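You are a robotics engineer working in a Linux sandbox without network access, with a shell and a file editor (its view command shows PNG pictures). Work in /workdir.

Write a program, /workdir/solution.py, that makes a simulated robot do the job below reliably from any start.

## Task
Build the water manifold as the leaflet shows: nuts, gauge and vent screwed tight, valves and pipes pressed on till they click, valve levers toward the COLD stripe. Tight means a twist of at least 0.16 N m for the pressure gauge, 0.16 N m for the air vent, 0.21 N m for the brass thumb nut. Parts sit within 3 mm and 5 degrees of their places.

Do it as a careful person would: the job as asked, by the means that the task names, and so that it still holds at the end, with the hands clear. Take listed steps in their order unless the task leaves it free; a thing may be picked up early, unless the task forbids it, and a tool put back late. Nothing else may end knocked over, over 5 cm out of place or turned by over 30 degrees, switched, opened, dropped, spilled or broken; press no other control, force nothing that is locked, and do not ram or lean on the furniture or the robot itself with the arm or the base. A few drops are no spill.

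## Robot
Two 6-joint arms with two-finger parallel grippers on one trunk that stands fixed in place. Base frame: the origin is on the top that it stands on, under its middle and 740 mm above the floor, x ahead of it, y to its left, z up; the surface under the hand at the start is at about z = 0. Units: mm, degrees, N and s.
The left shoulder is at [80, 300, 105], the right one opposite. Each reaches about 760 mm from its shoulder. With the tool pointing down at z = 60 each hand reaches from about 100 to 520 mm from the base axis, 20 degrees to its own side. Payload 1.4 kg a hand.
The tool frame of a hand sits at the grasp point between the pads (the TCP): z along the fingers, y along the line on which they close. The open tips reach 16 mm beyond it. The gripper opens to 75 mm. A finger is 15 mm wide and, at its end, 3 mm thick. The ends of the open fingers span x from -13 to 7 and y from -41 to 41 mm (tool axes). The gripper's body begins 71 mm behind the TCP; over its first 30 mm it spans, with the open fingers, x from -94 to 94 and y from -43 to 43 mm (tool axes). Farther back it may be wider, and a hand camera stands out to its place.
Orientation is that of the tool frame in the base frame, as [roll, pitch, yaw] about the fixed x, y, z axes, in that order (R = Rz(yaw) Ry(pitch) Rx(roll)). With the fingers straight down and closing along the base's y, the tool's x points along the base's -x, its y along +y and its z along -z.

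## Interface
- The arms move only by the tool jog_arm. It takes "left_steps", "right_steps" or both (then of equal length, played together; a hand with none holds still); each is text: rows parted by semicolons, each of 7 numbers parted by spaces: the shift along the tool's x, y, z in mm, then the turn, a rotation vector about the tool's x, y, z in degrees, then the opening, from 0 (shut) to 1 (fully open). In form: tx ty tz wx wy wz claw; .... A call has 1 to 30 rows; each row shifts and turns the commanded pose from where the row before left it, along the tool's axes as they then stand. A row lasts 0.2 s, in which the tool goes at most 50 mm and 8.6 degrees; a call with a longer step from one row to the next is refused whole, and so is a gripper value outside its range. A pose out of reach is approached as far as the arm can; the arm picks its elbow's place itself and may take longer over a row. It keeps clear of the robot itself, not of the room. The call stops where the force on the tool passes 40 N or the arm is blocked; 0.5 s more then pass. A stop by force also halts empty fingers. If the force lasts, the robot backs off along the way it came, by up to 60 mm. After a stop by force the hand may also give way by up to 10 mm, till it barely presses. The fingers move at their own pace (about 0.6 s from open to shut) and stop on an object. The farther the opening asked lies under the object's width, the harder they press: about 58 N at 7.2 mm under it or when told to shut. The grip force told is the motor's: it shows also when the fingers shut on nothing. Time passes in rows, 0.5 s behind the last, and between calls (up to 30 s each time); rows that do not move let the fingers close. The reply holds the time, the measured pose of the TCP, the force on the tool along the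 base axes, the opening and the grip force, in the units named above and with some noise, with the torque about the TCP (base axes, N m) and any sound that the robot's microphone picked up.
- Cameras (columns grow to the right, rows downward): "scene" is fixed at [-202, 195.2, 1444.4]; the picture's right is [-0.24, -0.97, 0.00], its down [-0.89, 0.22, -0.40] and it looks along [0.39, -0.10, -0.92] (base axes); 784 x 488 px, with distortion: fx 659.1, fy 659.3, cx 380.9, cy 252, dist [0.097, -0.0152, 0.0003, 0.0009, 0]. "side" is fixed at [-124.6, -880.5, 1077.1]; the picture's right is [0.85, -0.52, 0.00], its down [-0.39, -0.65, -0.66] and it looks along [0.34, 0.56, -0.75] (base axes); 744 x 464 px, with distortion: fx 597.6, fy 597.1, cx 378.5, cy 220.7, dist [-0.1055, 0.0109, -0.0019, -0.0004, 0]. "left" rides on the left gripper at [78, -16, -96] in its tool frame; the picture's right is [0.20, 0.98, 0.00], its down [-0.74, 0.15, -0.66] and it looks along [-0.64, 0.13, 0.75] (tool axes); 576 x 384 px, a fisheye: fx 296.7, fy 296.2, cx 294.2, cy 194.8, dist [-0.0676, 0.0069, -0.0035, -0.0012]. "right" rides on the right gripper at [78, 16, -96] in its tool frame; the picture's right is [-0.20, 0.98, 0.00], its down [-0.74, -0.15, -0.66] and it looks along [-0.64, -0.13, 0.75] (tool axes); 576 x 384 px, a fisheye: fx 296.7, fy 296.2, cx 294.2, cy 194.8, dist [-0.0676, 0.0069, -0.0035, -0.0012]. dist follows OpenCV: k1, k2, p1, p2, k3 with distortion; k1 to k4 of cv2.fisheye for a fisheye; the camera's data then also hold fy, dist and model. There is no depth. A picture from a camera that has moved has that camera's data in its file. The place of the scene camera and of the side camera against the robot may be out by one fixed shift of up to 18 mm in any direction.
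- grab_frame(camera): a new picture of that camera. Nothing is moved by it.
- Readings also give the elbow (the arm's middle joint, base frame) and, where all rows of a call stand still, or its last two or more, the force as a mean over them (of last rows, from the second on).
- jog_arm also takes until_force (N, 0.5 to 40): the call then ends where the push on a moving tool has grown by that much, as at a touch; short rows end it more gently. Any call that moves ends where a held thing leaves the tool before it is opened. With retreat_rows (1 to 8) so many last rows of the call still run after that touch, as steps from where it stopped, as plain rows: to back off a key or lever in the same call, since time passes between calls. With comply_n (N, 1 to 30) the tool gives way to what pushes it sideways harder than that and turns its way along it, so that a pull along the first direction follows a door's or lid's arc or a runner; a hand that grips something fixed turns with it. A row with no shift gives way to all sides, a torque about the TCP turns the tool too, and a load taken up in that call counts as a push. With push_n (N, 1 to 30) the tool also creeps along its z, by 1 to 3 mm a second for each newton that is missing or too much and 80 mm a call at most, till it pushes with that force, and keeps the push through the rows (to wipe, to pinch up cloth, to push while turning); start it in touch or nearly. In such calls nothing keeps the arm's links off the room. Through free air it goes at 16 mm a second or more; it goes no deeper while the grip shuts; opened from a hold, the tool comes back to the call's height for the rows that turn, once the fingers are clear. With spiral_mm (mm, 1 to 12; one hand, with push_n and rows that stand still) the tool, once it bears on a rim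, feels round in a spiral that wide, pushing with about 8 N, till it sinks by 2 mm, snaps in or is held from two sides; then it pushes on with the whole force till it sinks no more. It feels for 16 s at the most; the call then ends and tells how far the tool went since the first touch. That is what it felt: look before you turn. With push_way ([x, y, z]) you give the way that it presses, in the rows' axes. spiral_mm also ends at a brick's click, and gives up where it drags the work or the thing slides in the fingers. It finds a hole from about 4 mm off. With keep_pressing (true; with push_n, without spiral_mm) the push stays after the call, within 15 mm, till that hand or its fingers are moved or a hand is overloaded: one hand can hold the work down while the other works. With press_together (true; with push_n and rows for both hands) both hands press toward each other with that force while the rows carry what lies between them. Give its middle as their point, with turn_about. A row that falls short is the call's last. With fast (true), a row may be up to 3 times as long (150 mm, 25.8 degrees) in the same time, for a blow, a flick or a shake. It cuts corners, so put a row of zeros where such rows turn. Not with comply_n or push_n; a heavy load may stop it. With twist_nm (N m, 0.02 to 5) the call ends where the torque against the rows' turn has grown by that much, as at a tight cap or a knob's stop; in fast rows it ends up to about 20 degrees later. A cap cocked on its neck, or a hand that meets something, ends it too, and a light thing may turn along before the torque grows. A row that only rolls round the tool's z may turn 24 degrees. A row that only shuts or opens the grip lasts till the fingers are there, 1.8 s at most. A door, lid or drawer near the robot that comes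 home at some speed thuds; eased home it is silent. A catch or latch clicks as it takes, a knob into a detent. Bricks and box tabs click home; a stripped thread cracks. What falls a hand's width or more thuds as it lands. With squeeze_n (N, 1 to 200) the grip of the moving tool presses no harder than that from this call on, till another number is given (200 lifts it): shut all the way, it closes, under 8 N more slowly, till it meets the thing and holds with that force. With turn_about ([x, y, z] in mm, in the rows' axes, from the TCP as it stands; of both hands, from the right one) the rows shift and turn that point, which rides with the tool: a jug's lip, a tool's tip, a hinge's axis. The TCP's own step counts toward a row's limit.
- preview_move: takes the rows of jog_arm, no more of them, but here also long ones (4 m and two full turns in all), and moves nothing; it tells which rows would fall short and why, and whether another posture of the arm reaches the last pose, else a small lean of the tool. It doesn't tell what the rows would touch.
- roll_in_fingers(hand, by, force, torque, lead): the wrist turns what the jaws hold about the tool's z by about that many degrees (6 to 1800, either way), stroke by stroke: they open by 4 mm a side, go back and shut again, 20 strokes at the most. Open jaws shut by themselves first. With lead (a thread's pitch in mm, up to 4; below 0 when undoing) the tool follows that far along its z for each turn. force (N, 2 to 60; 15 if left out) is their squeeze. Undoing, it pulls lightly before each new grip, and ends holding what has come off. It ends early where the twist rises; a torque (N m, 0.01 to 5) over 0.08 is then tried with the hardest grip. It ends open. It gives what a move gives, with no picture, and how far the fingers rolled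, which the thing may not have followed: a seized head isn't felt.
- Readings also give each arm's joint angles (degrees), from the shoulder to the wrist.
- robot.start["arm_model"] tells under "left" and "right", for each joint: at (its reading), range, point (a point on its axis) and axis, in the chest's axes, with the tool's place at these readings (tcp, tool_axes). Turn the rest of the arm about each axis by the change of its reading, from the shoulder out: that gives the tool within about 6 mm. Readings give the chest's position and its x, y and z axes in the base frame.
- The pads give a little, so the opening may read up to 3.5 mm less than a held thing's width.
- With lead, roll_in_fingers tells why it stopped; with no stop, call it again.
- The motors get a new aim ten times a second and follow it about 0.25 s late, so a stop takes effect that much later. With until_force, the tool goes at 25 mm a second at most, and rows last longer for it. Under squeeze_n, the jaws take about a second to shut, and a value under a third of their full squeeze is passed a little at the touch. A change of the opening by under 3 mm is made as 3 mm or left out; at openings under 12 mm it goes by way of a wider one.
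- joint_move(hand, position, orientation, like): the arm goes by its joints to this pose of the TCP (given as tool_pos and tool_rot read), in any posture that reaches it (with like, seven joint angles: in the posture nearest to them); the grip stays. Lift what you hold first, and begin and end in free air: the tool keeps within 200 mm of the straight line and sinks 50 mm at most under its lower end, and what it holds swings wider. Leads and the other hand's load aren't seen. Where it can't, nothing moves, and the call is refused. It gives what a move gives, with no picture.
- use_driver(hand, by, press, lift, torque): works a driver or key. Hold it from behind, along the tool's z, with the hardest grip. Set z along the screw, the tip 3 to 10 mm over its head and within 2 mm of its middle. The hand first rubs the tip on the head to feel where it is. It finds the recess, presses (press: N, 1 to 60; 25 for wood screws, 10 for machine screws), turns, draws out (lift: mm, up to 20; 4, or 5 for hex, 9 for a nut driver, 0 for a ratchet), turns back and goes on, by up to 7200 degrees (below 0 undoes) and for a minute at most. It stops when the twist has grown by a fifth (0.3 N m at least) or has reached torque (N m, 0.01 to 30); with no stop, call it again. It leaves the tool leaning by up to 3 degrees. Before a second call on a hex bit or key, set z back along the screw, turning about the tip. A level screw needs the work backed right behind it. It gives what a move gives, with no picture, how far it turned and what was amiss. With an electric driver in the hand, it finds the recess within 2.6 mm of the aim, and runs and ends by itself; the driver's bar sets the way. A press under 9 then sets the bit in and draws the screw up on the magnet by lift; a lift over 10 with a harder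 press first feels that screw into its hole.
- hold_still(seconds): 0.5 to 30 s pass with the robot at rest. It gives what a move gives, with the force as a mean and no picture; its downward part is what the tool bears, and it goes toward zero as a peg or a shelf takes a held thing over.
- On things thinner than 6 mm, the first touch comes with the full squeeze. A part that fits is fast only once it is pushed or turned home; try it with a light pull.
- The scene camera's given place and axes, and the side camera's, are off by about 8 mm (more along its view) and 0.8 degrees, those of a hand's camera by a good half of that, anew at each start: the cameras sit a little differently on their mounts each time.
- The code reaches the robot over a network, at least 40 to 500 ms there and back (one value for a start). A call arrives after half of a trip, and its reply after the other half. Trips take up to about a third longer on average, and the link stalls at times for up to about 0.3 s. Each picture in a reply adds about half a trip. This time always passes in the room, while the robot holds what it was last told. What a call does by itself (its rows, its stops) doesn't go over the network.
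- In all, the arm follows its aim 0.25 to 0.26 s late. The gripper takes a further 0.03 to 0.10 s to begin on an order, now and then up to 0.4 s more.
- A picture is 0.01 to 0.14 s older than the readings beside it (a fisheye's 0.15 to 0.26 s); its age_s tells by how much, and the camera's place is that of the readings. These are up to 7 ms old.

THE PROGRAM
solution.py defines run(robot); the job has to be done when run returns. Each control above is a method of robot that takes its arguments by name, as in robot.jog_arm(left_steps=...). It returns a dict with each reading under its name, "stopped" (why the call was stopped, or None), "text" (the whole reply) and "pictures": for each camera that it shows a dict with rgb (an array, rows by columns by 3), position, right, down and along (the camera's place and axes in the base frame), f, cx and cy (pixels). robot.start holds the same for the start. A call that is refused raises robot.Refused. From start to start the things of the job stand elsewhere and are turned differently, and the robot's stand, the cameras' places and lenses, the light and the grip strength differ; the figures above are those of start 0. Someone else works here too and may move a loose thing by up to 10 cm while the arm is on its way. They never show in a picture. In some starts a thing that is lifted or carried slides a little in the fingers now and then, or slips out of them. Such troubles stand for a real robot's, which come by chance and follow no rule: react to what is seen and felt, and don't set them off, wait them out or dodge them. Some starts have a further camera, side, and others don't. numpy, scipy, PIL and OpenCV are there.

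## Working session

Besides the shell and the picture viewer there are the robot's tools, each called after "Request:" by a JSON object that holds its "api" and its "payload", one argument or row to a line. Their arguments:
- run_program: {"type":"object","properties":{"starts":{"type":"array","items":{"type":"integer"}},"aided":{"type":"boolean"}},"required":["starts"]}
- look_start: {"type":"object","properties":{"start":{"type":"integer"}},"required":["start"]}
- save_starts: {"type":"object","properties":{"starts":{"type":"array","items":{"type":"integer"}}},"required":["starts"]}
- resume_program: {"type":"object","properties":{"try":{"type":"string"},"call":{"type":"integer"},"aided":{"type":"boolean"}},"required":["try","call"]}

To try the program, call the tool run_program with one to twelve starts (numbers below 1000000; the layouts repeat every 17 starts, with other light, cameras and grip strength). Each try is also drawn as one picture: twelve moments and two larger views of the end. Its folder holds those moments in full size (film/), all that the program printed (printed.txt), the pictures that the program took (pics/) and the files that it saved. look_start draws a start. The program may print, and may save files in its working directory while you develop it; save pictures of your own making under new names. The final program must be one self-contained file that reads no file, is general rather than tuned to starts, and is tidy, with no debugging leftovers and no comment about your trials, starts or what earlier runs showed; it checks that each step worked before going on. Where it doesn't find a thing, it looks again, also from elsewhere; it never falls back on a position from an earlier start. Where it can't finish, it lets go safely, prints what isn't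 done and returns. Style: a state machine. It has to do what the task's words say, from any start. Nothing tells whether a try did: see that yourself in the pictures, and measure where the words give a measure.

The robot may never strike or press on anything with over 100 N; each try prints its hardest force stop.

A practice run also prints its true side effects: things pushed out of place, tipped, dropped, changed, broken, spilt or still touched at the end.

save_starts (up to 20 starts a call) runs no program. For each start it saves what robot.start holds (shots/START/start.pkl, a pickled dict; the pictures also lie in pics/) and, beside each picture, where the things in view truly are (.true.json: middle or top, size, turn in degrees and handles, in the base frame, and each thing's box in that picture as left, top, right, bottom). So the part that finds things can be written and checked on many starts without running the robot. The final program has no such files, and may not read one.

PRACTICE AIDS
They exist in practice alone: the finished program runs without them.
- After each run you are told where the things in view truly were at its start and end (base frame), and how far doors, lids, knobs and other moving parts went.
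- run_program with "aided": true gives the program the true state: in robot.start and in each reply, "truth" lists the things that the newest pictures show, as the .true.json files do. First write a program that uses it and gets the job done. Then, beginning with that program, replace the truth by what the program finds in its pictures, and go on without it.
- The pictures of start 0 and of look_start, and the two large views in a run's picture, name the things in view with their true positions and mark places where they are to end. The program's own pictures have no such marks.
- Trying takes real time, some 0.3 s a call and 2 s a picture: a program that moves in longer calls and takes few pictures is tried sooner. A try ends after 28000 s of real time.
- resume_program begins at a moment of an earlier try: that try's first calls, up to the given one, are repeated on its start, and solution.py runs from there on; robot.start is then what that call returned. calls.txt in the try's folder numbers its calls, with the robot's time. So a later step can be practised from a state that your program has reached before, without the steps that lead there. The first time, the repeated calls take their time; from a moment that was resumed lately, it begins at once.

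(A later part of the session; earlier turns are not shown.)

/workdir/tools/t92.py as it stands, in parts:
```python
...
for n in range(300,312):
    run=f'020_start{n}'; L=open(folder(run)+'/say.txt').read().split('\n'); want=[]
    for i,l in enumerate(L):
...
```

```bash
cd /workdir; cat src/06_hand.py
```

```text
# ------------------------------------------------------------------------------------- hands

FULL_OPENING = 75
FRICTION_LEAD = np.array([0.25, 0.49, 0.52, 0.38, 0.36, 0.39])
DOWNWARD = np.array([1.0, 1.0, 1.0, -1.0, 1.0, 1.0])
STIFFNESS = np.radians([80.0, 80.0, 80.0, 10.0, 10.0, 10.0])
MOST_DROOP = np.array([0.8, 1.4, 1.8, 1.8, 1.2, 1.0])
RUN_UP = np.array([6.0, 4.0, 2.7, 1.3, 0.5, 0.0])


class Setback(Exception):
    """A step did not come off; the state machine looks again and starts that part anew."""


class Astray(Setback):
    """The plate is not where it was."""


class Hand:
    """One arm with its gripper and camera."""

    def __init__(self, robot, name):
        self.robot, self.name, self.side = robot, name, SIDE[name]
        self.arm, self.opening, self.slack = Arm(self.side), FULL_OPENING, 0.0
        self.reply, self.rested, self.clicks, self.calibrated = robot.start, True, 0, False
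        self.aim, self.adrift = self.read_pose(), False
        self.q = inverse(self.side, self.aim)
        self.carry(0.0, np.zeros(3))
        picture = robot.start["pictures"][name]
        self.mount, self.tone = inv(self.aim) @ given_pose(picture), wood_tone([picture["rgb"]])
        self.lens = View(picture, self.mount, self.tone)
        self.blind = self.lens.mask([(gripper_solids(FULL_OPENING), np.eye(4))], 6).astype(np.uint8)

    def reading(self, what):
        return self.reply[f"{self.name}_{what}"]

    def read_pose(self):
        T = shift(*self.reading("tool_pos"))
        T[:3, :3] = Rotation.from_euler("xyz", self.reading("tool_rot"), degrees=True).as_matrix()
        return T

    @property
    def tool(self):
        return self.arm.tool(self.q, self.slack)

    @property
    def width(self):
        return float(self.reading("grip_width"))

    def carry(self, weight, centre):
        """Allows from now on for a weight that hangs at a point of the tool."""
        self.weight, self.centre, self.droop, self.strain = weight, centre, np.zeros(6), np.zeros(6)

    def strain_for(self, q, force, point):
        """How far the soft joints' aims must lie beyond them to exert a force at a point of the tool."""
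        return jacobian(self.side, q + self.arm.zeros, point)[:, :3] @ force / STIFFNESS

    def allowance(self, q):
        return self.droop + self.strain_for(q, UP * self.weight, self.centre)

    def note(self, reply):
        self.reply = reply
        q = inverse(self.side, self.read_pose())
        moved, self.q = q - self.q, q
        self.slack = float(np.clip(self.slack - moved[0] / Arm.PLAY[0], -1, 1))
        heard = reply["text"].partition("heard:")[2].partition("\n")[0]
        self.clicks += "snap" in heard or "click" in heard

    def rows(self, poses):
        """The text that takes the commanded pose through these read poses."""
        steps = [np.r_[untwist(inv(A) @ B), self.opening / FULL_OPENING]
                 for A, B in itertools.pairwise([self.aim, *poses])]
        return "; ".join(" ".join(f"{value:.4f}" for value in step) for step in steps)

    def play(self, poses, rest=False, **options):
        """Runs through read poses, and tells why that stopped early, if it did."""
        poses, self.rested = np.array([*poses, *[poses[-1]] * 2 * rest]), False
        for some in (poses[first:first + 30] for first in range(0, len(poses), 30)):
            steps = {f"{self.name}_steps": self.rows(some)}
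            try:
                if self.huddled(some) and "fall short" in self.robot.preview_move(**steps)["text"]:
                    self.arm.wariness += 4
                    raise Setback(f"the {self.name} arm would meet the robot")
                reply = self.robot.jog_arm(**steps, **options)
            except self.robot.Refused as refusal:
                raise Setback(f"a move of the {self.name} arm was refused") from refusal
            self.aim = some[-1]
            self.note(reply)
            if reply["stopped"]:
                self.aim, self.strain, self.adrift = self.read_pose(), np.zeros(6), True
                return reply["stopped"]
            if "out of reach" in reply["text"]:
                self.anchor()
                return "it is out of reach"
        self.rested = rest
        return None

    def huddled(self, poses):
        """Whether the tool moves close to the robot's own body."""
        places = poses[:, :3, 3]
        near = min(norm(places - shoulder(self.side)).min(), norm(places[:, :2] - MAST).min() + 50) < 230
        return near and max(gap(self.aim, poses[-1])) > 3

    def anchor(self):
        """Makes sure of the commanded pose again, which the robot has changed on its own."""
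        self.aim, self.strain, self.adrift = self.read_pose(), np.zeros(6), True
        with contextlib.suppress(self.robot.Refused):
            self.note(self.robot.joint_move(hand=self.name, position=self.reading("tool_pos"),
                                            orientation=self.reading("tool_rot"), like=self.reading("joint angles")))
            self.adrift = False

    def set_opening(self, opening):
        self.opening = opening
        self.play([self.aim])

    def paced(self, q, speeds):
        """Read poses along a close-set joint path, one a row, at speeds in mm a row."""
        T = forward(self.side, q)
        step = inv(T[:-1]) @ T[1:]
        turns = np.degrees(Rotation.from_matrix(step[:, :3, :3]).magnitude())
        along = np.r_[0, np.cumsum(np.maximum(norm(step[:, :3, 3]), 4.6 * turns) + 1e-6)]
        limits = np.broadcast_to(speeds, len(q)).astype(float)
        limits[[0, -1]] = 10.0
        speeds = np.sqrt((limits ** 2 + 36 * np.abs(along[:, None] - along)).min(1))
        rows = np.r_[0, np.cumsum(np.diff(along) / speeds[1:])]
        marks = np.linspace(0, rows[-1], int(rows[-1]) + 2)[1:]
        return list(forward(self.side, np.stack([np.interp(marks, rows, joint) for joint in q.T], 1)))

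    def follow(self, waypoints, roomy, speed=80.0):
        """Moves along a joint path, at that speed where the given test finds room and slowly elsewhere."""
        goal = waypoints[-1]
        way = np.sign(goal - next((q for q in waypoints[::-1] if travel_cost(q, goal) > 1), goal))
        q = close_set([inverse(self.side, self.aim), *waypoints[1:-1],
                       goal + way * FRICTION_LEAD + self.allowance(goal)])
        self.strain = np.zeros(6)
        stopped = self.play(self.paced(q, np.where(roomy(q), speed, 24.0)), rest=True, fast=True)
        distance, angle = gap(forward(self.side, self.q), forward(self.side, goal))
        if not stopped and (self.adrift or distance > 20 or angle > 6):
            self.anchor()
        if stopped or distance > 20 or angle > 6:
            raise Setback(f"the {self.name} arm did not get there: {stopped or 'it fell short'}")

    def joints_for(self, goal, slack):
        wanted = self.arm.exact(goal, slack)
        if self.arm.room(wanted) < 0:
            raise Setback(f"the {self.name} arm does not reach")
        return wanted

    def steer(self, aims, **options):
        """Runs through joint aims, one a row, with rows put in between where they lie too far apart."""
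        aims = np.clip(aims, LIMITS[:, 0] + 0.3, LIMITS[:, 1] - 0.3)
        rows, before = [], inverse(self.side, self.aim)
        for q in aims:
            distance, angle = gap(forward(self.side, before), forward(self.side, q))
            count = int(max(distance / 42, angle / 8.2) / (2.5 if options.get("fast") else 1)) + 1
            rows += list(np.linspace(before, q, count + 1)[1:])
            before = q
        return self.play(list(forward(self.side, np.array(rows))), **options)

    def glide(self, goal, mm=8.0, **options):
        """Takes the tool straight to a world pose, so many mm a row, and tells why it stopped early."""
        wanted = self.joints_for(goal, self.slack)
        change, held = wanted - self.q, inverse(self.side, self.aim) - self.strain
        lead, still = np.sign(change) * FRICTION_LEAD + self.allowance(wanted), self.q + self.allowance(wanted)
        moving, self.strain = np.abs(change) > 0.25, np.zeros(6)
        held = np.clip(held, still - FRICTION_LEAD, still + FRICTION_LEAD)
        start, end = (forward(self.side, np.where(moving, q + lead, held)) for q in (self.q, wanted))
        move = untwist(inv(start) @ end)
        count = int(max(norm(move[:3]) / mm, norm(move[3:]) / 4)) + 1
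        poses = np.array([start @ twist(move * k / count) for k in range(1, count + 1)])
        return self.steer(inverse(self.side, poses), **options)

    def exert(self, forces, point, **options):
        """Bears on what the tool touches with these forces, one a row, without turning."""
        base = inverse(self.side, self.aim) - self.strain
        strains = np.array([self.strain_for(self.q, force, point) for force in forces])
        self.strain = strains[-1]
        return self.steer(base + strains, **options)

    def relax(self):
        """Lets the joints' aims come to where the joints are, so that nothing springs on opening."""
        self.strain = np.zeros(6)
        self.steer(np.linspace(inverse(self.side, self.aim), self.q, 3)[1:])

    def sweep(self, tools, push=0.0, **options):
        """Lets the fingers come to their opening, then runs through world poses, pushing down."""
        q = np.array([self.joints_for(T, 0.0) for T in tools])
        aims = q + np.sign(np.gradient(q, axis=0)) * FRICTION_LEAD + self.droop
        aims += [self.strain_for(posture, -UP * push, np.zeros(3)) for posture in q]
        self.strain = np.zeros(6)
        return self.steer([inverse(self.side, self.aim), *aims[1:], q[-1] + self.droop], **options)

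    def settle(self, goal, within):
        """Comes to a pose with a slow run-up of all joints, which friction upsets least."""
        wanted = self.joints_for(goal, -1.0)
        for _ in range(2):
            path = wanted + self.allowance(wanted) + DOWNWARD * FRICTION_LEAD * (1 - RUN_UP[:, None])
            path = np.clip(path, LIMITS[:, 0] + 0.3, LIMITS[:, 1] - 0.3)
            lead_in = self.paced(close_set([inverse(self.side, self.aim), path[0]]), 30.0)
            if self.play(lead_in + list(forward(self.side, path))):
                raise Setback(f"the {self.name} hand met something")
            miss = self.tool[:3, 3] - goal[:3, 3]
            if norm(miss * [1, 1, 0.4]) < within:
                return
            learnt = np.array([0.3, 0.6, 0.6, 0.6, 0.4, 0.4]) * (wanted - self.q)
            self.droop = np.clip(self.droop + learnt, -MOST_DROOP, MOST_DROOP)
        if norm(miss[:2]) > 5:
            self.droop = np.zeros(6)
            self.anchor()
            raise Setback(f"the {self.name} hand does not come to rest where it should")

    def picture(self):
        if not self.rested:
            self.play([self.aim])
        return self.robot.grab_frame(camera=self.name)["pictures"][self.name]

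    def view_of(self, picture, q, slack):
        tool = self.arm.tool(q, slack)
        view = View(picture, tool @ self.mount, self.tone)
        view.cover = [(gripper_solids(round(self.width)), tool), *arm_bodies(self.side, q)[:2]]
        return view

    def coverage(self, q, points):
        """For each of many postures, how well the camera makes out parts at these points."""
        cameras = self.arm.frames(q)[-1] @ self.mount
        uv = self.lens.pixel(apply(inv(cameras), points))
        shows = self.lens.inside(uv, 20) & (sample(self.blind, uv) == 0)
        return shows * sight_value(cameras[:, None, :3, 3], points)

    def find_mount(self, pictures):
        """Places the camera on the hand by the open fingers, which stand still in its pictures."""
        self.tone = wood_tone([p["rgb"] for p in pictures])
        steady = np.mean([p["rgb"] for p in pictures], 0).astype(np.uint8)
        view = View({**pictures[0], "rgb": steady}, self.mount, self.tone)
        light = np.log(steady[..., 1] + 4.0)
        dark = sigmoid((np.percentile(light[200:300, 120:460], 30) + 0.3 - light) / 0.08)
        view.set_colours(np.eye(7)[WOOD] * (1 - dark[..., None]) + np.eye(7)[BLACK] * dark[..., None])
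        fingers = fit(view, gripper_solids(FULL_OPENING), np.eye(4), belief(np.eye(4), 4, 0.5),
                      reaches=(20, 12, 8, 5, 3, 2, 2))
        if fingers.score > 0.6:
            self.mount = inv(fingers.pose) @ self.mount
        return fingers.score > 0.6


class Calibration:
    """A Kalman filter over the errors of both arms and the plate's place, fed with plate views."""

    def __init__(self, hands, plate):
        self.hands = hands
        self.state = np.r_[Arm.USUAL, Arm.USUAL, plate[:2, 3], heading(plate[:3, 0])]
        self.covariance = np.diag(np.r_[Arm.SPREAD, Arm.SPREAD, 50, 50, 10] ** 2)

    @staticmethod
    def plate_of(state):
        return shift(*state[24:26]) @ turn("z", state[26])

    @property
    def plate(self):
        return self.plate_of(self.state)

    def loosen(self, mm, degrees, plate=None):
        """Allows for the plate having been moved."""
        self.covariance[24:, 24:] += np.diag([mm, mm, degrees]) ** 2
        if plate is not None:
            self.state[24:] = np.r_[plate[:2, 3], heading(plate[:3, 0])]

    def update(self, hand, q, slack, view, found):
        first = 12 * self.hands.index(hand)
        used = np.r_[first:first + 12, 24:27]
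        measured = inv(view.pose) @ found.pose

        def miss(state):
            camera = Arm(hand.side, state[first:first + 12]).tool(q, slack) @ hand.mount
            return untwist(inv(self.plate_of(state)) @ camera @ measured)

        lever = np.eye(6)
        lever[:3, 3:] = np.radians(np.cross(inv(measured)[:3, 3], np.eye(3)).T)
        noise = (np.linalg.inv(found.information + np.eye(6) * 1e-4)
                 + lever @ np.diag([0.45] * 3 + [0.13] * 3) ** 2 @ lever.T)
        state, steps = self.state, np.eye(27)
        for _ in range(3):
            error, J = miss(state), np.zeros((6, 27))
            J[:, used] = np.stack([(miss(state + 0.01 * steps[k]) - error) * 100 for k in used], 1)
            spread = J @ self.covariance @ J.T + noise
            surprise = error + J @ (self.state - state)
            if surprise @ np.linalg.solve(spread, surprise) > 40:
                self.loosen(3, 1)
                spread = J @ self.covariance @ J.T + noise
            gain = self.covariance @ J.T @ np.linalg.inv(spread)
            state = self.state - gain @ surprise
        if surprise @ np.linalg.solve(spread, surprise) > 100:
            return False
        self.state, self.covariance = state, self.covariance - gain @ spread @ gain.T
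        for k, each in enumerate(self.hands):
            each.arm = Arm(each.side, state[12 * k:12 * k + 12])
        return True


def sight_value(eye, points):
    """How well parts at these points of the table can be made out from a camera's place."""
    distance = norm(points - eye)
    return np.clip((eye[..., 2] / distance - 0.45) / 0.3, 0, 1) * np.clip((620 - distance) / 220, 0, 1)


def viewpoints(arm, target, distance):
    """Postures whose camera sees a point between the fingertips, and how steeply each looks down."""
    yaw, tilt, way = grid(range(-180, 180, 15), (0, 12, 24, 36, 50, 65), range(-90, 91, 30)).T
    outward = heading(np.asarray(target) - shoulder(arm.side))
    T = turn("z", outward + way) @ turn("y", 180 - tilt) @ turn("z", yaw)
    sight = T[:, :3, :3] @ unit([-0.43, 0.1 * arm.side, 0.9])
    T[:, :3, 3] = target - sight * distance - T[:, :3, :3] @ [78, -16 * arm.side, -96]
    return arm.solve(T), angle_between(sight, -UP)
```

```bash
cd /workdir; for r in 016 017 018 019; do for d in runs/${r}_start*; do f=$d/say.txt; [ -f $f ] && grep -H -E "^\[[0-9]+\] Setback in" $f | sed 's#runs/##; s#/say.txt##; s/stopped in row.*: the held/the held/; s/; the comm.*//' | cut -c1-130; done; done; grep -B3 "1735.*left the tool" runs/016_start96/say.txt | head -5 | cut -c1-100; grep -B3 "1829.*left the tool" runs/019_start207/say.txt | head -5| cut -c1-100
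```

```text
016_start85:[277] Setback in state INSPECT: the clamp is not made out
016_start85:[550] Setback in state PICK: the fingers did not get hold of the nut
016_start85:[1181] Setback in state ENTER: the left arm did not get there: the held thing left the tool
016_start86:[207] Setback in state INSPECT: the clamp is not made out
016_start86:[221] Setback in state PICK: the fingers did not get hold of the clamp
016_start86:[242] Setback in state PICK: the fingers did not get hold of the clamp
016_start86:[247] Setback in state INSPECT: the clamp is not made out
016_start86:[258] Setback in state INSPECT: the clamp is not made out
016_start86:[260] Setback in state INSPECT: the clamp is not made out
016_start86:[391] Setback in state INSPECT: the clamp is not made out
016_start86:[415] Setback in state PICK: the fingers did not get hold of the clamp
016_start86:[522] Setback in state ENTER: the nut does not go onto its seat
016_start87:[179] Setback in state PICK: there is no way to grip the red bar
016_start87:[185] Setback in state PICK: there is no way to grip the red bar
016_start87:[188] Setback in state PICK: there is no way to grip the red bar
016_start87:[366] Setback in state ENTER: the clamp does not go onto its seat
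016_start87:[391] Setback in state ENTER: the clamp does not go onto its seat
016_start87:[1029] Setback in state ENTER: the vent does not go onto its seat
016_start87:[1061] Setback in state ENTER: the vent does not go onto its seat
016_start87:[1094] Setback in state ENTER: the vent does not go onto its seat
016_start87:[1154] Setback in state ENTER: the vent does not go onto its seat
016_start87:[1193] Setback in state ENTER: the vent does not go onto its seat
016_start87:[1197] Setback in state ENTER: the right arm did not get there: it fell short
016_start87:[1212] Setback in state CARRY: the right hand does not come to rest where it should
016_start87:[1277] Setback in state ENTER: the vent does not go onto its seat
016_start87:[1309] Setback in state ENTER: the vent does not go onto its seat
016_start87:[1348] Setback in state ENTER: the vent does not go onto its seat
016_start87:[1416] Setback in state ENTER: the vent does not go onto its seat
016_start87:[1448] Setback in state ENTER: the vent does not go onto its seat
016_start87:[1480] Setback in state ENTER: the vent does not go onto its seat
016_start87:[1538] Setback in state ENTER: the vent does not go onto its seat
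016_start87:[1570] Setback in state ENTER: the vent does not go onto its seat
016_start87:[1602] Setback in state ENTER: the vent does not go onto its seat
016_start87:[1619] Setback in state PICK: the vent gets no nearer to its seat
016_start88:[435] Setback in state PICK: the right hand met something
016_start88:[464] Setback in state PICK: the right hand met something
016_start88:[501] Setback in state PICK: the right hand met something
016_start88:[1570] Setback in state PICK: the right hand does not come to rest where it should
016_start88:[1656] Setback in state PICK: the fingers did not get hold of the red valve
016_start88:[1671] Setback in state PICK: the fingers did not get hold of the red valve
016_start88:[1806] Setback in state PICK: there is no way to grip the red valve
016_start88:[1817] Setback in state PICK: there is no way to grip the red valve
016_start88:[1820] Setback in state PICK: there is no way to grip the red valve
016_start88:[1823] Setback in state PICK: there is no way to grip the red valve
016_start88:[1826] Setback in state PICK: there is no way to grip the red valve
016_start88:[1847] Setback in state PICK: there is no way to grip the red valve
016_start88:[1858] Setback in state PICK: there is no way to grip the red valve
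016_start88:[1868] Setback in state PICK: there is no way to grip the red valve
016_start88:[1900] Setback in state PICK: there is no way to grip the red valve
016_start88:[1909] Setback in state PICK: there is no way to grip the red valve
016_start88:[1919] Setback in state PICK: there is no way to grip the red valve
016_start88:[2003] Setback in state PICK: there is no way to grip the red valve
016_start88:[2014] Setback in state PICK: there is no way to grip the red valve
016_start88:[2024] Setback in state PICK: there is no way to grip the red valve
016_start88:[2072] Setback in state PICK: there is no way to grip the red valve
016_start88:[2083] Setback in state PICK: there is no way to grip the red valve
016_start88:[2093] Setback in state PICK: there is no way to grip the red valve
016_start89:[184] Setback in state PICK: the fingers did not get hold of the blue bar
016_start89:[202] Setback in state PICK: the fingers did not get hold of the blue bar
016_start89:[266] Setback in state PICK: the fingers did not get hold of the clamp
016_start89:[296] Setback in state PICK: the fingers did not get hold of the clamp
016_start89:[366] Setback in state PICK: the fingers did not get hold of the clamp
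016_start89:[387] Setback in state PICK: the fingers did not get hold of the clamp
016_start89:[404] Setback in state PICK: the fingers did not get hold of the clamp
016_start89:[608] Setback in state FASTEN: the nut is not between the fingers
016_start90:[843] Setback in state CARRY: the right arm did not get there: the held thing left the tool
016_start90:[1359] Setback in state CARRY: the right arm did not get there: the held thing left the tool
016_start90:[1387] Setback in state CARRY: the left arm did not get there: it is out of reach
016_start90:[1388] Setback in state CARRY: the left arm would meet the robot
016_start90:[1482] Setback in state PICK: the fingers did not get hold of the blue valve
016_start90:[1594] Setback in state PICK: the fingers did not get hold of the blue valve
016_start92:[195] Setback in state INSPECT: the clamp is not made out
016_start93:[223] Setback in state ENTER: the blue bar does not go onto its seat
016_start93:[323] Setback in state INSPECT: the clamp is not made out
016_start93:[812] Setback in state PICK: the right hand does not come to rest where it should
016_start94:[817] Setback in state PICK: the fingers did not get hold of the gauge
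016_start94:[822] Setback in state INSPECT: the gauge is not made out
016_start94:[1226] Setback in state PICK: the right arm would meet the robot
016_start94:[1240] Setback in state PICK: the right arm would meet the robot
016_start94:[1442] Setback in state PICK: the right arm would meet the robot
016_start94:[1456] Setback in state PICK: the right arm would meet the robot
016_start94:[1471] Setback in state PICK: the right arm would meet the robot
016_start94:[1486] Setback in state PICK: the right arm would meet the robot
016_start95:[1492] Setback in state PICK: the right arm would meet the robot
016_start95:[1858] Setback in state ENTER: the right arm does not reach
016_start95:[1861] Setback in state ENTER: the right arm does not reach
016_start96:[1735] Setback in state ENTER: the left arm did not get there: the held thing left the tool
017_start105:[302] Setback in state DRAG: no finger gets behind the red valve
017_start105:[304] Setback in state DRAG: no finger gets behind the red valve
017_start105:[316] Setback in state DRAG: no finger gets behind the red valve
017_start122:[283] Setback in state DRAG: no finger gets behind the red valve
017_start122:[295] Setback in state DRAG: no finger gets behind the red valve
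017_start122:[308] Setback in state DRAG: no finger gets behind the red valve
017_start139:[303] Setback in state DRAG: no finger gets behind the red valve
017_start139:[315] Setback in state DRAG: no finger gets behind the red valve
017_start139:[327] Setback in state DRAG: no finger gets behind the red valve
018_start101:[188] Setback in state PICK: there is no way to grip the blue bar
018_start101:[193] Setback in state PICK: there is no way to grip the blue bar
018_start101:[197] Setback in state PICK: there is no way to grip the blue bar
018_start101:[200] Setback in state PICK: there is no way to grip the blue bar
018_start101:[205] Setback in state PICK: there is no way to grip the blue bar
018_start101:[208] Setback in state PICK: there is no way to grip the blue bar
018_start101:[212] Setback in state PICK: there is no way to grip the blue bar
018_start101:[215] Setback in state PICK: there is no way to grip the blue bar
018_start101:[219] Setback in state PICK: there is no way to grip the blue bar
018_start101:[222] Setback in state PICK: there is no way to grip the blue bar
018_start101:[226] Setback in state PICK: there is no way to grip the blue bar
018_start101:[230] Setback in state PICK: there is no way to grip the blue bar
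018_start101:[234] Setback in state PICK: there is no way to grip the blue bar
018_start101:[238] Setback in state PICK: there is no way to grip the blue bar
018_start101:[242] Setback in state PICK: there is no way to grip the blue bar
018_start101:[245] Setback in state PICK: there is no way to grip the blue bar
018_start101:[249] Setback in state PICK: there is no way to grip the blue bar
018_start104:[315] Setback in state INSPECT: the clamp is not made out
018_start106:[228] Setback in state PICK: the fingers did not get hold of the clamp
018_start106:[243] Setback in state PICK: the fingers did not get hold of the clamp
018_start120:[277] Setback in state ENTER: the clamp does not go onto its seat
018_start120:[301] Setback in state ENTER: the clamp does not go onto its seat
018_start120:[326] Setback in state ENTER: the clamp does not go onto its seat
018_start126:[1042] Setback in state PICK: the right arm has no free way
018_start126:[1194] Setback in state CARRY: the right arm has no free way
018_start128:[1069] Setback in state PICK: the right arm would meet the robot
018_start128:[1198] Setback in state PICK: the fingers did not get hold of the red valve
018_start128:[1415] Setback in state CARRY: the left hand met something
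018_start156:[681] Setback in state CARRY: the left arm did not get there: the held thing left the tool
018_start156:[1805] Setback in state PICK: the fingers did not get hold of the blue valve
018_start97:[328] Setback in state PICK: the fingers did not get hold of the clamp
018_start98:[273] Setback in state ENTER: the clamp does not go onto its seat
018_start99:[352] Setback in state PICK: there is no way to grip the clamp
018_start99:[363] Setback in state PICK: there is no way to grip the clamp
018_start99:[375] Setback in state INSPECT: the clamp is not made out
018_start99:[379] Setback in state INSPECT: the clamp is not made out
018_start99:[391] Setback in state PICK: there is no way to grip the clamp
018_start99:[1498] Setback in state PICK: the right arm would meet the robot
018_start99:[1510] Setback in state INSPECT: the blue valve is not made out
019_start205:[219] Setback in state ENTER: the left arm did not get there: the held thing left the tool
019_start205:[357] Setback in state PICK: the fingers did not get hold of the clamp
019_start205:[368] Setback in state PICK: there is no way to grip the clamp
019_start205:[386] Setback in state INSPECT: the clamp is not made out
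019_start205:[388] Setback in state INSPECT: the clamp is not made out
019_start205:[413] Setback in state PICK: the fingers did not get hold of the clamp
019_start207:[1618] Setback in state ENTER: the right arm did not get there: the held thing left the tool
019_start207:[1747] Setback in state PICK: the fingers did not get hold of the red valve
019_start207:[1829] Setback in state CARRY: the right arm did not get there: the held thing left the tool
019_start207:[1964] Setback in state INSPECT: the red valve is not made out
019_start207:[1975] Setback in state INSPECT: the red valve is not made out
019_start207:[1988] Setback in state INSPECT: the red valve is not made out
019_start207:[2261] Setback in state INSPECT: the red valve is not made out
019_start207:[2272] Setback in state INSPECT: the red valve is not made out
019_start207:[2284] Setback in state INSPECT: the red valve is not made out
019_start209:[877] Setback in state CARRY: the right arm did not get there: the held thing left the tool
019_start209:[1346] Setback in state CARRY: the left arm did not get there: it is out of reach
019_start209:[1352] Setback in state CARRY: the left arm did not get there: it is out of reach
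019_start210:[357] Setback in state PICK: the fingers did not get hold of the clamp
019_start210:[1350] Setback in state PICK: the red valve does not come up
019_start210:[1488] Setback in state ENTER: the red valve does not go onto its seat
019_start210:[1522] Setback in state ENTER: the left hand does not come to rest where it should
019_start210:[1559] Setback in state ENTER: the red valve does not go onto its seat
019_start210:[1730] Setback in state PICK: the blue valve does not come up
019_start210:[2229] Setback in state ENTER: the blue pipe does not go onto its seat
019_start212:[244] Setback in state ENTER: the clamp does not go onto its seat
019_start212:[339] Setback in state PICK: the left arm would meet the robot
019_start212:[339] Setback in state INSPECT: the left arm would meet the robot
019_start212:[529] Setback in state INSPECT: the left arm did not get there: stopped in row 11 (left hand): the arm was blocked (a
019_start212:[529] Setback in state INSPECT: the left arm would meet the robot
019_start212:[529] Setback in state INSPECT: the left arm would meet the robot
019_start212:[529] Setback in state INSPECT: the left arm would meet the robot
019_start213:[1195] Setback in state PICK: the right arm would meet the robot
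019_start213:[1220] Setback in state CARRY: the right hand does not come to rest where it should
019_start213:[1229] Setback in state CARRY: the right hand does not come to rest where it should
019_start214:[1576] Setback in state PICK: the right arm would meet the robot
019_start215:[1398] Setback in state CARRY: the right arm did not get there: the held thing left the tool
019_start215:[1470] Setback in state ENTER: the red valve is upside down
019_start215:[2133] Setback in state ENTER: the blue pipe does not go onto its seat
019_start218:[348] Setback in state ENTER: the clamp does not go onto its seat
019_start218:[374] Setback in state ENTER: the clamp does not go onto its seat
019_start218:[405] Setback in state ENTER: the clamp does not go onto its seat
019_start218:[1537] Setback in state PICK: the right arm did not get there: stopped in row 28 (right hand): the arm was blocked (a
019_start218:[1548] Setback in state INSPECT: the blue valve is not made out
019_start220:[342] Setback in state PICK: the fingers did not get hold of the clamp
019_start220:[408] Setback in state PICK: the fingers did not get hold of the clamp
019_start220:[1344] Setback in state ENTER: the red valve does not go onto its seat
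019_start220:[1378] Setback in state ENTER: the red valve does not go onto its seat
019_start220:[1426] Setback in state PICK: the red valve does not come up
019_start220:[1450] Setback in state CARRY: the right arm did not get there: the held thing left the tool
019_start220:[1524] Setback in state ENTER: the red valve is upside down
[1732] CARRY 11:blue valve 
[1732]    #144 feel 0.79 [0.1, -0.1, -0.6] [-0.5, -0.8, 0.3]
[1732] ENTER 11:blue valve 
[1735]    ! ['go_above', 'go', 'follow'] stopped in row 5 (left hand): the held thing left the tool;
[1735]   ## Setback the left arm did not get there: stopped in row 5 (left hand): the held thing lef
[1825] CARRY 9:red valve 
[1825]    #132 feel 0.71 [1.5, 0.3, -1.1] [-0.7, 0.7, -0.6]
[1825]    stop at [350.0, -100.0, 0.0]
[1829]    ! ['go_above', 'go', 'follow'] stopped in row 14 (right hand): the held thing left the too
[1829]   ## Setback the right arm did not get there: stopped in row 14 (right hand): the held thing 
```

```bash
cd /workdir; cat src/11_joints.py; grep -n "class Skin" -A32 src/03_vision.py
```

```text
# ------------------------------------------------------------------------- making the joints

OFFSETS = grid(*[np.arange(-6, 6.1, 0.5)] * 2)
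PRESSES, THUMB_PRESSES = (22.0, 29.0, 36.0), (26.0, 34.0, 50.0)
LEVER_YAWS = np.arange(-70, 71, 10)
LONGEST_STROKE, TRIAL_STROKE, RUNNING_TWIST, ALIGN_LOSS = 205.0, 56.0, 0.3, 1.5


class Groping:
    """Where a hole may lie about the place at which it was seen, given where a part has not gone in."""

    def __init__(self, play, sight):
        along = OFFSETS @ unit(sight[:2])
        spread = (along / 1.5) ** 2 + (norm(OFFSETS) ** 2 - along ** 2) / 1.1 ** 2
        self.play, self.chances = play, (1 + spread / 4) ** -3.0

    def best(self):
        return OFFSETS[(sigmoid((self.play - norm(OFFSETS[:, None] - OFFSETS)) / 0.45) @ self.chances).argmax()]

    def missed(self, offset):
        self.chances *= 1 - 0.85 * sigmoid((self.play - norm(OFFSETS - offset)) / 0.35)


class Fitter(Crew):
    """A crew that can bring parts onto their seats and make them fast."""

    def sight_seat(self, view, step):
        """A step's seat as a close view has it, which is what counts for the hand that took the view."""
        bench = self.bench
        found = fit(view, bench.assembly([step]), bench.plate, belief(bench.plate, (3, 3, 1.5), (0.3, 0.3, 0.8)),
                    [part.body for part in bench.loose], (12, 7, 4, 2, 2))
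        if found.score < 0.36:
            if not self.plate_confirmed:
                raise Astray("the plate is not where it was")
            return bench.plate @ step.seat
        bench.plate = levelled(bench.plate @ twist(0.4 * untwist(inv(bench.plate) @ found.pose)))
        if step.carrier is None:
            return found.pose @ step.seat
        kind, carrier = step.carrier.kind, found.pose @ step.carrier.seat
        prior = belief(carrier, (0.5, 0.5, 0.15), (0.1, 0.1, 2.0 if kind.radius < 50 else 0.15))
        rest = [(bench.assembly([step, step.carrier]), found.pose)]
        refined = fit(view, kind.solids, carrier, prior, rest, (5, 3, 2))
        return (refined.pose if refined.score > 0.4 else carrier) @ inv(step.carrier.seat) @ step.seat

    def see_placed(self, step):
        """What the busy hand's camera makes of a placed part, and how far off it is. A valve may be turned."""
        view = self.look(self.busy)
        pose, evidence = self.sight_seat(view, step) @ shift(z=step.rise), Evidence(view)
        fits = [fit(view, step.kind.solids, T, belief(T, (1.5, 1.5, 3.0), (1.0, 1.0, 4.0)), self.bench.bodies([step]),
                    (8, 5, 3, 2)) for T in pose @ turn("z", LEVER_YAWS if step.kind in VALVES.values() else [0])]
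        sighting = max((Sighting(evidence, step.kind, found) for found in fits), key=lambda each: each.worth)
        return sighting, untwist(inv(pose) @ sighting.pose)

    def foot(self, seat):
        """Where the held part's foot is, from its seat along the world's axes."""
        return (self.hold.pose - seat)[:3, 3]

    def peck(self, joint, seat, groping):
        """Tries once to lower the held part onto its seat. Returns the seat as felt, or None."""
        hand, offset = self.hold.hand, groping.best()
        tool = shift(*offset) @ self.hold.tool_for(seat)
        hand.settle(shift(z=joint.entry + 3) @ tool, 1.2)
        hand.glide(shift(z=joint.probe) @ tool, 3.5)
        foot = self.foot(seat)
        groping.missed(foot[:2])
        if foot[2] < joint.caught and norm(foot[:2] - offset) < joint.play + 4:
            return shift(*foot[:2]) @ seat
        self.back_off(joint, tool)
        return None

    def back_off(self, joint, tool):
        self.hold.hand.glide(leaned(self.hold.hand.arm, shift(z=joint.entry + 8) @ tool), 6)

    def lay(self, step, seat):
        """Lowers a part that is in its guides all the way. Tells whether it stays on its seat."""
        self.hold.hand.glide(shift(z=-2) @ self.hold.tool_for(seat @ shift(step.joint.bias)), 5)
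        step.fast = self.foot(seat)[2] < 8
        return step.fast

    def bear_down(self, hand, point, forces, slipped):
        """Presses harder and harder at a point of the tool until something clicks, and tells whether it did."""
        clicks, last = hand.clicks, 4.0
        for force in forces:
            stopped = hand.exert(-UP * np.linspace(last, force, 5)[1:, None], point)
            last = force
            if stopped or hand.clicks > clicks or slipped():
                break
        if not stopped:
            hand.exert(-UP * np.linspace(last, 0, 3)[1:, None], point)
        return hand.clicks > clicks

    def press(self, step, seat):
        """Presses the held part home, or leaves that to the fingertips if the hand leans too much for it.

        A valve that slides all the way and does not click is upside down.
        """
        hold, hand, clicks = self.hold, self.hold.hand, self.hold.hand.clicks
        hand.glide(shift(z=1) @ hold.tool_for(seat), 4)
        step.fast, slack = hand.clicks > clicks, self.foot(seat)[2] < 3.5 and not step.kind.round
        if step.fast or tilt_of(hand.tool) > 26:
            return True
        point = apply(hold.grasp, step.kind.middle * UP)
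        step.fast = self.bear_down(hand, point, PRESSES, lambda: self.foot(seat)[2] < -11)
        if slack and not step.fast:
            self.back_off(step.joint, hold.tool_for(seat))
            hold.grasp = hold.grasp @ step.kind.over
            hold.part.turn_by(step.kind.over)
            raise Setback(f"the {step.kind.name} is upside down")
        return True

    def face_thread(self, step):
        """Turns the held part's frame to where the longest first stroke begins."""
        hold, seat = self.hold, self.bench.plate @ step.seat @ shift(z=step.rise)
        start, span = longest_arc(self.terrain(hold.hand), seat, inv(hold.grasp), hold.width,
                                  top_of(step.kind, seat), step.joint.entry + 6 - step.rise)
        hold.grasp, hold.span = hold.grasp @ turn("z", -start), np.clip(span, 10, LONGEST_STROKE)

    def screw_on(self, step, seat):
        """Gives the held part its first turn, and tells by a light pull whether the thread has taken it."""
        hold, hand = self.hold, self.hold.hand
        turns = np.linspace(0, hold.span, int(hold.span / 8) + 2)
        hand.sweep(hold.tool_for(shift(z=step.rise) @ seat @ turn("z", -turns)), 3.0)
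        before = hand.tool
        if hold.span > 140:
            hand.glide(leaned(hand.arm, shift(z=6.5) @ before), 3)
            if hand.tool[2, 3] - before[2, 3] > 3.8:
                hand.glide(leaned(hand.arm, shift(z=step.joint.entry + 8 - step.rise) @ before), 6)
                raise Setback(f"the thread has not taken the {step.kind.name}")
        step.turned = hold.span
        return True

    def face_step(self, hand, step, above, opening):
        """Goes above a placed part with empty fingers, and returns its seat as seen from there."""
        self.go_above(hand, above, opening)
        seat = self.sight_seat(self.look(hand), step)
        hand.opening = opening
        return seat

    def come_over(self, step, holds, widths, height, extra_costs, opening=None, yaws=(0,)):
        """Brings empty fingers to a height over the hold that suits a placed part best at all these yaws.

        Returns the hand, its pose for that hold at the first yaw, and the hold.
        """
        tools = self.bench.plate @ step.seat @ turn("z", yaws)[:, None] @ holds
        terrains = [self.terrain(hand, [step]) for hand in self.hands]
        costs = np.array([pose_costs(terrain, lifted(tools, GRIP_SLACK), widths, 0.0, height).max(0) + extra_costs
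                          + 3 * (hand is not self.busy) for hand, terrain in zip(self.hands, terrains)])
        if costs.min() >= NEVER:
            raise Setback(f"no finger gets to the {step.kind.name}")
        k, best = np.unravel_index(costs.argmin(), costs.shape)
        if opening is None:
            opening = min(widest_opening(terrains[k], tool, widths[best]) for tool in tools[:, best])
        seat = self.face_step(self.hands[k], step, shift(z=height) @ tools[0, best], opening)
        tool = seat @ turn("z", yaws[0]) @ holds[best]
        self.hands[k].settle(shift(z=height) @ tool, 1.5)
        return self.hands[k], tool, holds[best]

    def thumb(self, step):
        """Presses a placed part home from above with the fingertips, which stay apart over a valve's bore."""
        yaw, tilt = grid(range(0, 360, 15), (0, 8, 16, 24, 32)).T
        holds = shift(z=step.kind.top) @ turn("z", yaw) @ turn("y", 180 - tilt) @ shift(*-FINGERTIP)
        height, opening = step.joint.entry + 4, 0 if step.kind.round else 14
        hand, tool, _ = self.come_over(step, holds, opening, height, tilt / 6, opening)
        clicks = hand.clicks
        hand.glide(tool, 4)
        step.fast = hand.clicks > clicks or self.bear_down(hand, FINGERTIP, THUMB_PRESSES, lambda: False)
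        hand.set_opening(0)
        hand.glide(shift(z=height) @ tool, 8, rest=True)
        hand.set_opening(opening_for(30, WIDE_GAP))

    def align(self, step):
        """Turns a valve on its stub until its lever points straight at the cold stripe."""
        kind = step.kind
        yaws = np.linspace(step.skew, -np.sign(step.skew) * ALIGN_LOSS, 6 + int(abs(step.skew) / 8))
        costs = np.where(tilt_of(kind.grips) < 21, 2 * (kind.widths - kind.widths[0]), NEVER)
        hand, tool, hold = self.come_over(step, kind.grips, kind.widths, 34.0, costs, yaws=yaws)
        opening = hand.opening
        try:
            if not hand.glide(tool):
                hand.set_opening(0)
                start, centre = hand.tool, apply(hand.tool @ inv(hold), 44 * UP)
                hand.sweep(np.array([turned_about(centre, (yaw - step.skew) * UP) @ start for yaw in yaws]))
        finally:
            self.withdraw(hand, opening, hovering(hand.arm, hand.tool, top_of(kind, self.bench.plate @ step.seat)))

    def best_strokes(self, step):
        """The hand and the hold that turn a placed part the farthest at a stroke, and that arc."""
        kind, options = step.kind, []
        seat = self.bench.plate @ step.seat @ shift(z=GRIP_SLACK)
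        for hand in self.hands:
            terrain = self.terrain(hand, [step])
            for hold, width in zip(kind.grips, kind.widths):
                if tilt_of(hold) < 21:
                    start, span = longest_arc(terrain, seat, hold, width, top_of(kind, seat) + step.rise, step.rise)
                    span = min(span, LONGEST_STROKE)
                    merit = span - 3 * tilt_of(hold) + 10 * (hand is self.busy)
                    options += [(merit, hand, turn("z", start) @ hold, width, span)] * bool(span >= 30)
        if not options:
            raise Setback(f"no hand can turn the {kind.name}")
        return max(options, key=lambda option: option[0])[1:]

    def screw_down(self, step):
        """Runs a placed part down its thread, stroke by stroke, until it withstands the twist time and again.

        The reckoned torque is noisy, so a stall counts for less while the thread has not had its full turns.
        Fingers that go on for long after those are slipping on a tight part.
        """
        hand, hold, width, span = self.best_strokes(step)
        terrain, joint = self.terrain(hand, [step]), step.joint

        def tools(seat, turns):
            return shift(z=step.rise) @ seat @ turn("z", -turns) @ hold

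        def above(tool):
            return hovering(hand.arm, tool, top_of(step.kind, seat) + step.rise)

        seat, stalls = self.bench.plate @ step.seat, 0
        opening = min(widest_opening(terrain, lifted(tool, GRIP_SLACK), width)
                      for tool in tools(seat, np.linspace(0, span, 24)))
        seen = self.face_step(hand, step, above(tools(seat, 0.0)), opening)
        seat = shift(z=1) @ seen
        hand.settle(above(tools(seat, 0.0)), 1.8)
        try:
            hand.glide(tools(seat, 0.0))
            for _ in range(int(max(joint.degrees - step.turned, 0) / span) + 26):
                arc = min(span, joint.degrees - 25 - step.turned)
                trial = stalls > 0 or arc < 30
                angles = np.linspace(0, min(span, TRIAL_STROKE), 28) if trial else np.linspace(0, arc, int(arc / 8) + 2)
                twist_nm = joint.twist if trial else RUNNING_TWIST
                reached, stalled = self.stroke(hand, tools(seat, angles), twist_nm, trial)
                if abs(hand.width - width) > 5:
                    raise Setback(f"the {step.kind.name} is not between the fingers")
                step.turned, stalls = step.turned + reached, (stalls + 1) * stalled
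                beyond, felt = step.turned - joint.degrees, hand.tool @ inv(hold)
                step.fast = beyond > 420 or beyond > -25 and stalls >= 4 or beyond > -400 and stalls >= 8
                if step.fast:
                    break
                drift = np.r_[0.35 * (felt - seat)[:2, 3], 0.5 * (step.rise - (felt - seen)[2, 3])]
                if not stalled and norm(drift[:2]) < 1.4:
                    seat = shift(*np.clip((seat - seen)[:3, 3] + drift, (-4, -4, -2), 4)) @ seen
                hand.opening = opening
                hand.sweep(tools(seat, np.r_[np.linspace(max(reached, 8), 6, int(reached / 15) + 2), 2, 0]), fast=True)
        finally:
            self.withdraw(hand, opening, above(hand.tool))

    @staticmethod
    def stroke(hand, tools, twist_nm, with_care):
        """Shuts the fingers and turns them through poses. Returns how far they got, and whether they stalled."""
        hand.opening = 0
        if with_care:
            hand.set_opening(0)
        stopped = hand.sweep(tools, 2.0, twist_nm=twist_nm) or ""
        first, middle, now = (heading(T[:3, 1]) for T in (tools[0], tools[len(tools) // 2], hand.tool))
        return max(wrap(first - middle) + wrap(middle - now), 0), "torque" in stopped or "twist" in stopped
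209:class Skin:
210-    """Points spread evenly over the outside of some solids, with their normals and colours."""
211-
212-    WAYS = unit([way for way in grid(*[range(-2, 3)] * 3) if np.abs(way).max() == 2])
213-
214-    def __init__(self, solids, spacing):
215-        chance, found = np.random.default_rng(0), []
216-        for solid in solids:
217-            a, b, c = np.moveaxis(solid.triangles, 1, 0)
218-            areas = np.cumsum(norm(np.cross(b - a, c - a))) / 2 / spacing ** 2
219-            weight = 2.0 if solid.colour in (GREY, WOOD) and areas[-1] > 300 else 1.0
220-            k = np.searchsorted(areas, np.arange(0.5, areas[-1], weight ** 3))
221-            shares = chance.dirichlet(np.ones(3), len(k))
222-            P, N = (solid.triangles[k] * shares[..., None]).sum(1), solid.normals[k]
223-            outside = np.all([((P + out * N) @ s.planes[:, :3].T + s.planes[:, 3]).max(1) > 0
224-                              for s in solids for out in (0.05, 0.6)], 0)
225-            if solid.colour != WOOD:
226-                found.append(np.c_[P, N, np.full((len(k), 2), (solid.colour, weight ** 3 * spacing ** 2))][outside])
227-        found = np.vstack(found)
228-        self.points, self.normals, self.areas = found[:, :3], found[:, 3:6], found[:, 7]
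229-        self.colours, self.solids = found[:, 6].astype(int), solids
230-
231-    @functools.cache
232-    def exposed(self, way):
233-        """Which points the solids themselves do not hide from one of the ways."""
234-        eye = 2000 * self.WAYS[way]
235-        hidden = cast([(self.solids, np.eye(4))], eye, unit(self.points - eye))[0] < norm(self.points - eye) - 1
236-        return ~hidden | (self.normals @ self.WAYS[way] < 0.05)
237-
238-
239-def cast(bodies, eye, rays):
240-    """Depth, colour and body number of what each ray hits first."""
241-    depth, colour, owner = np.full(len(rays), 1e9), np.full(len(rays), -1), np.full(len(rays), -1)
```

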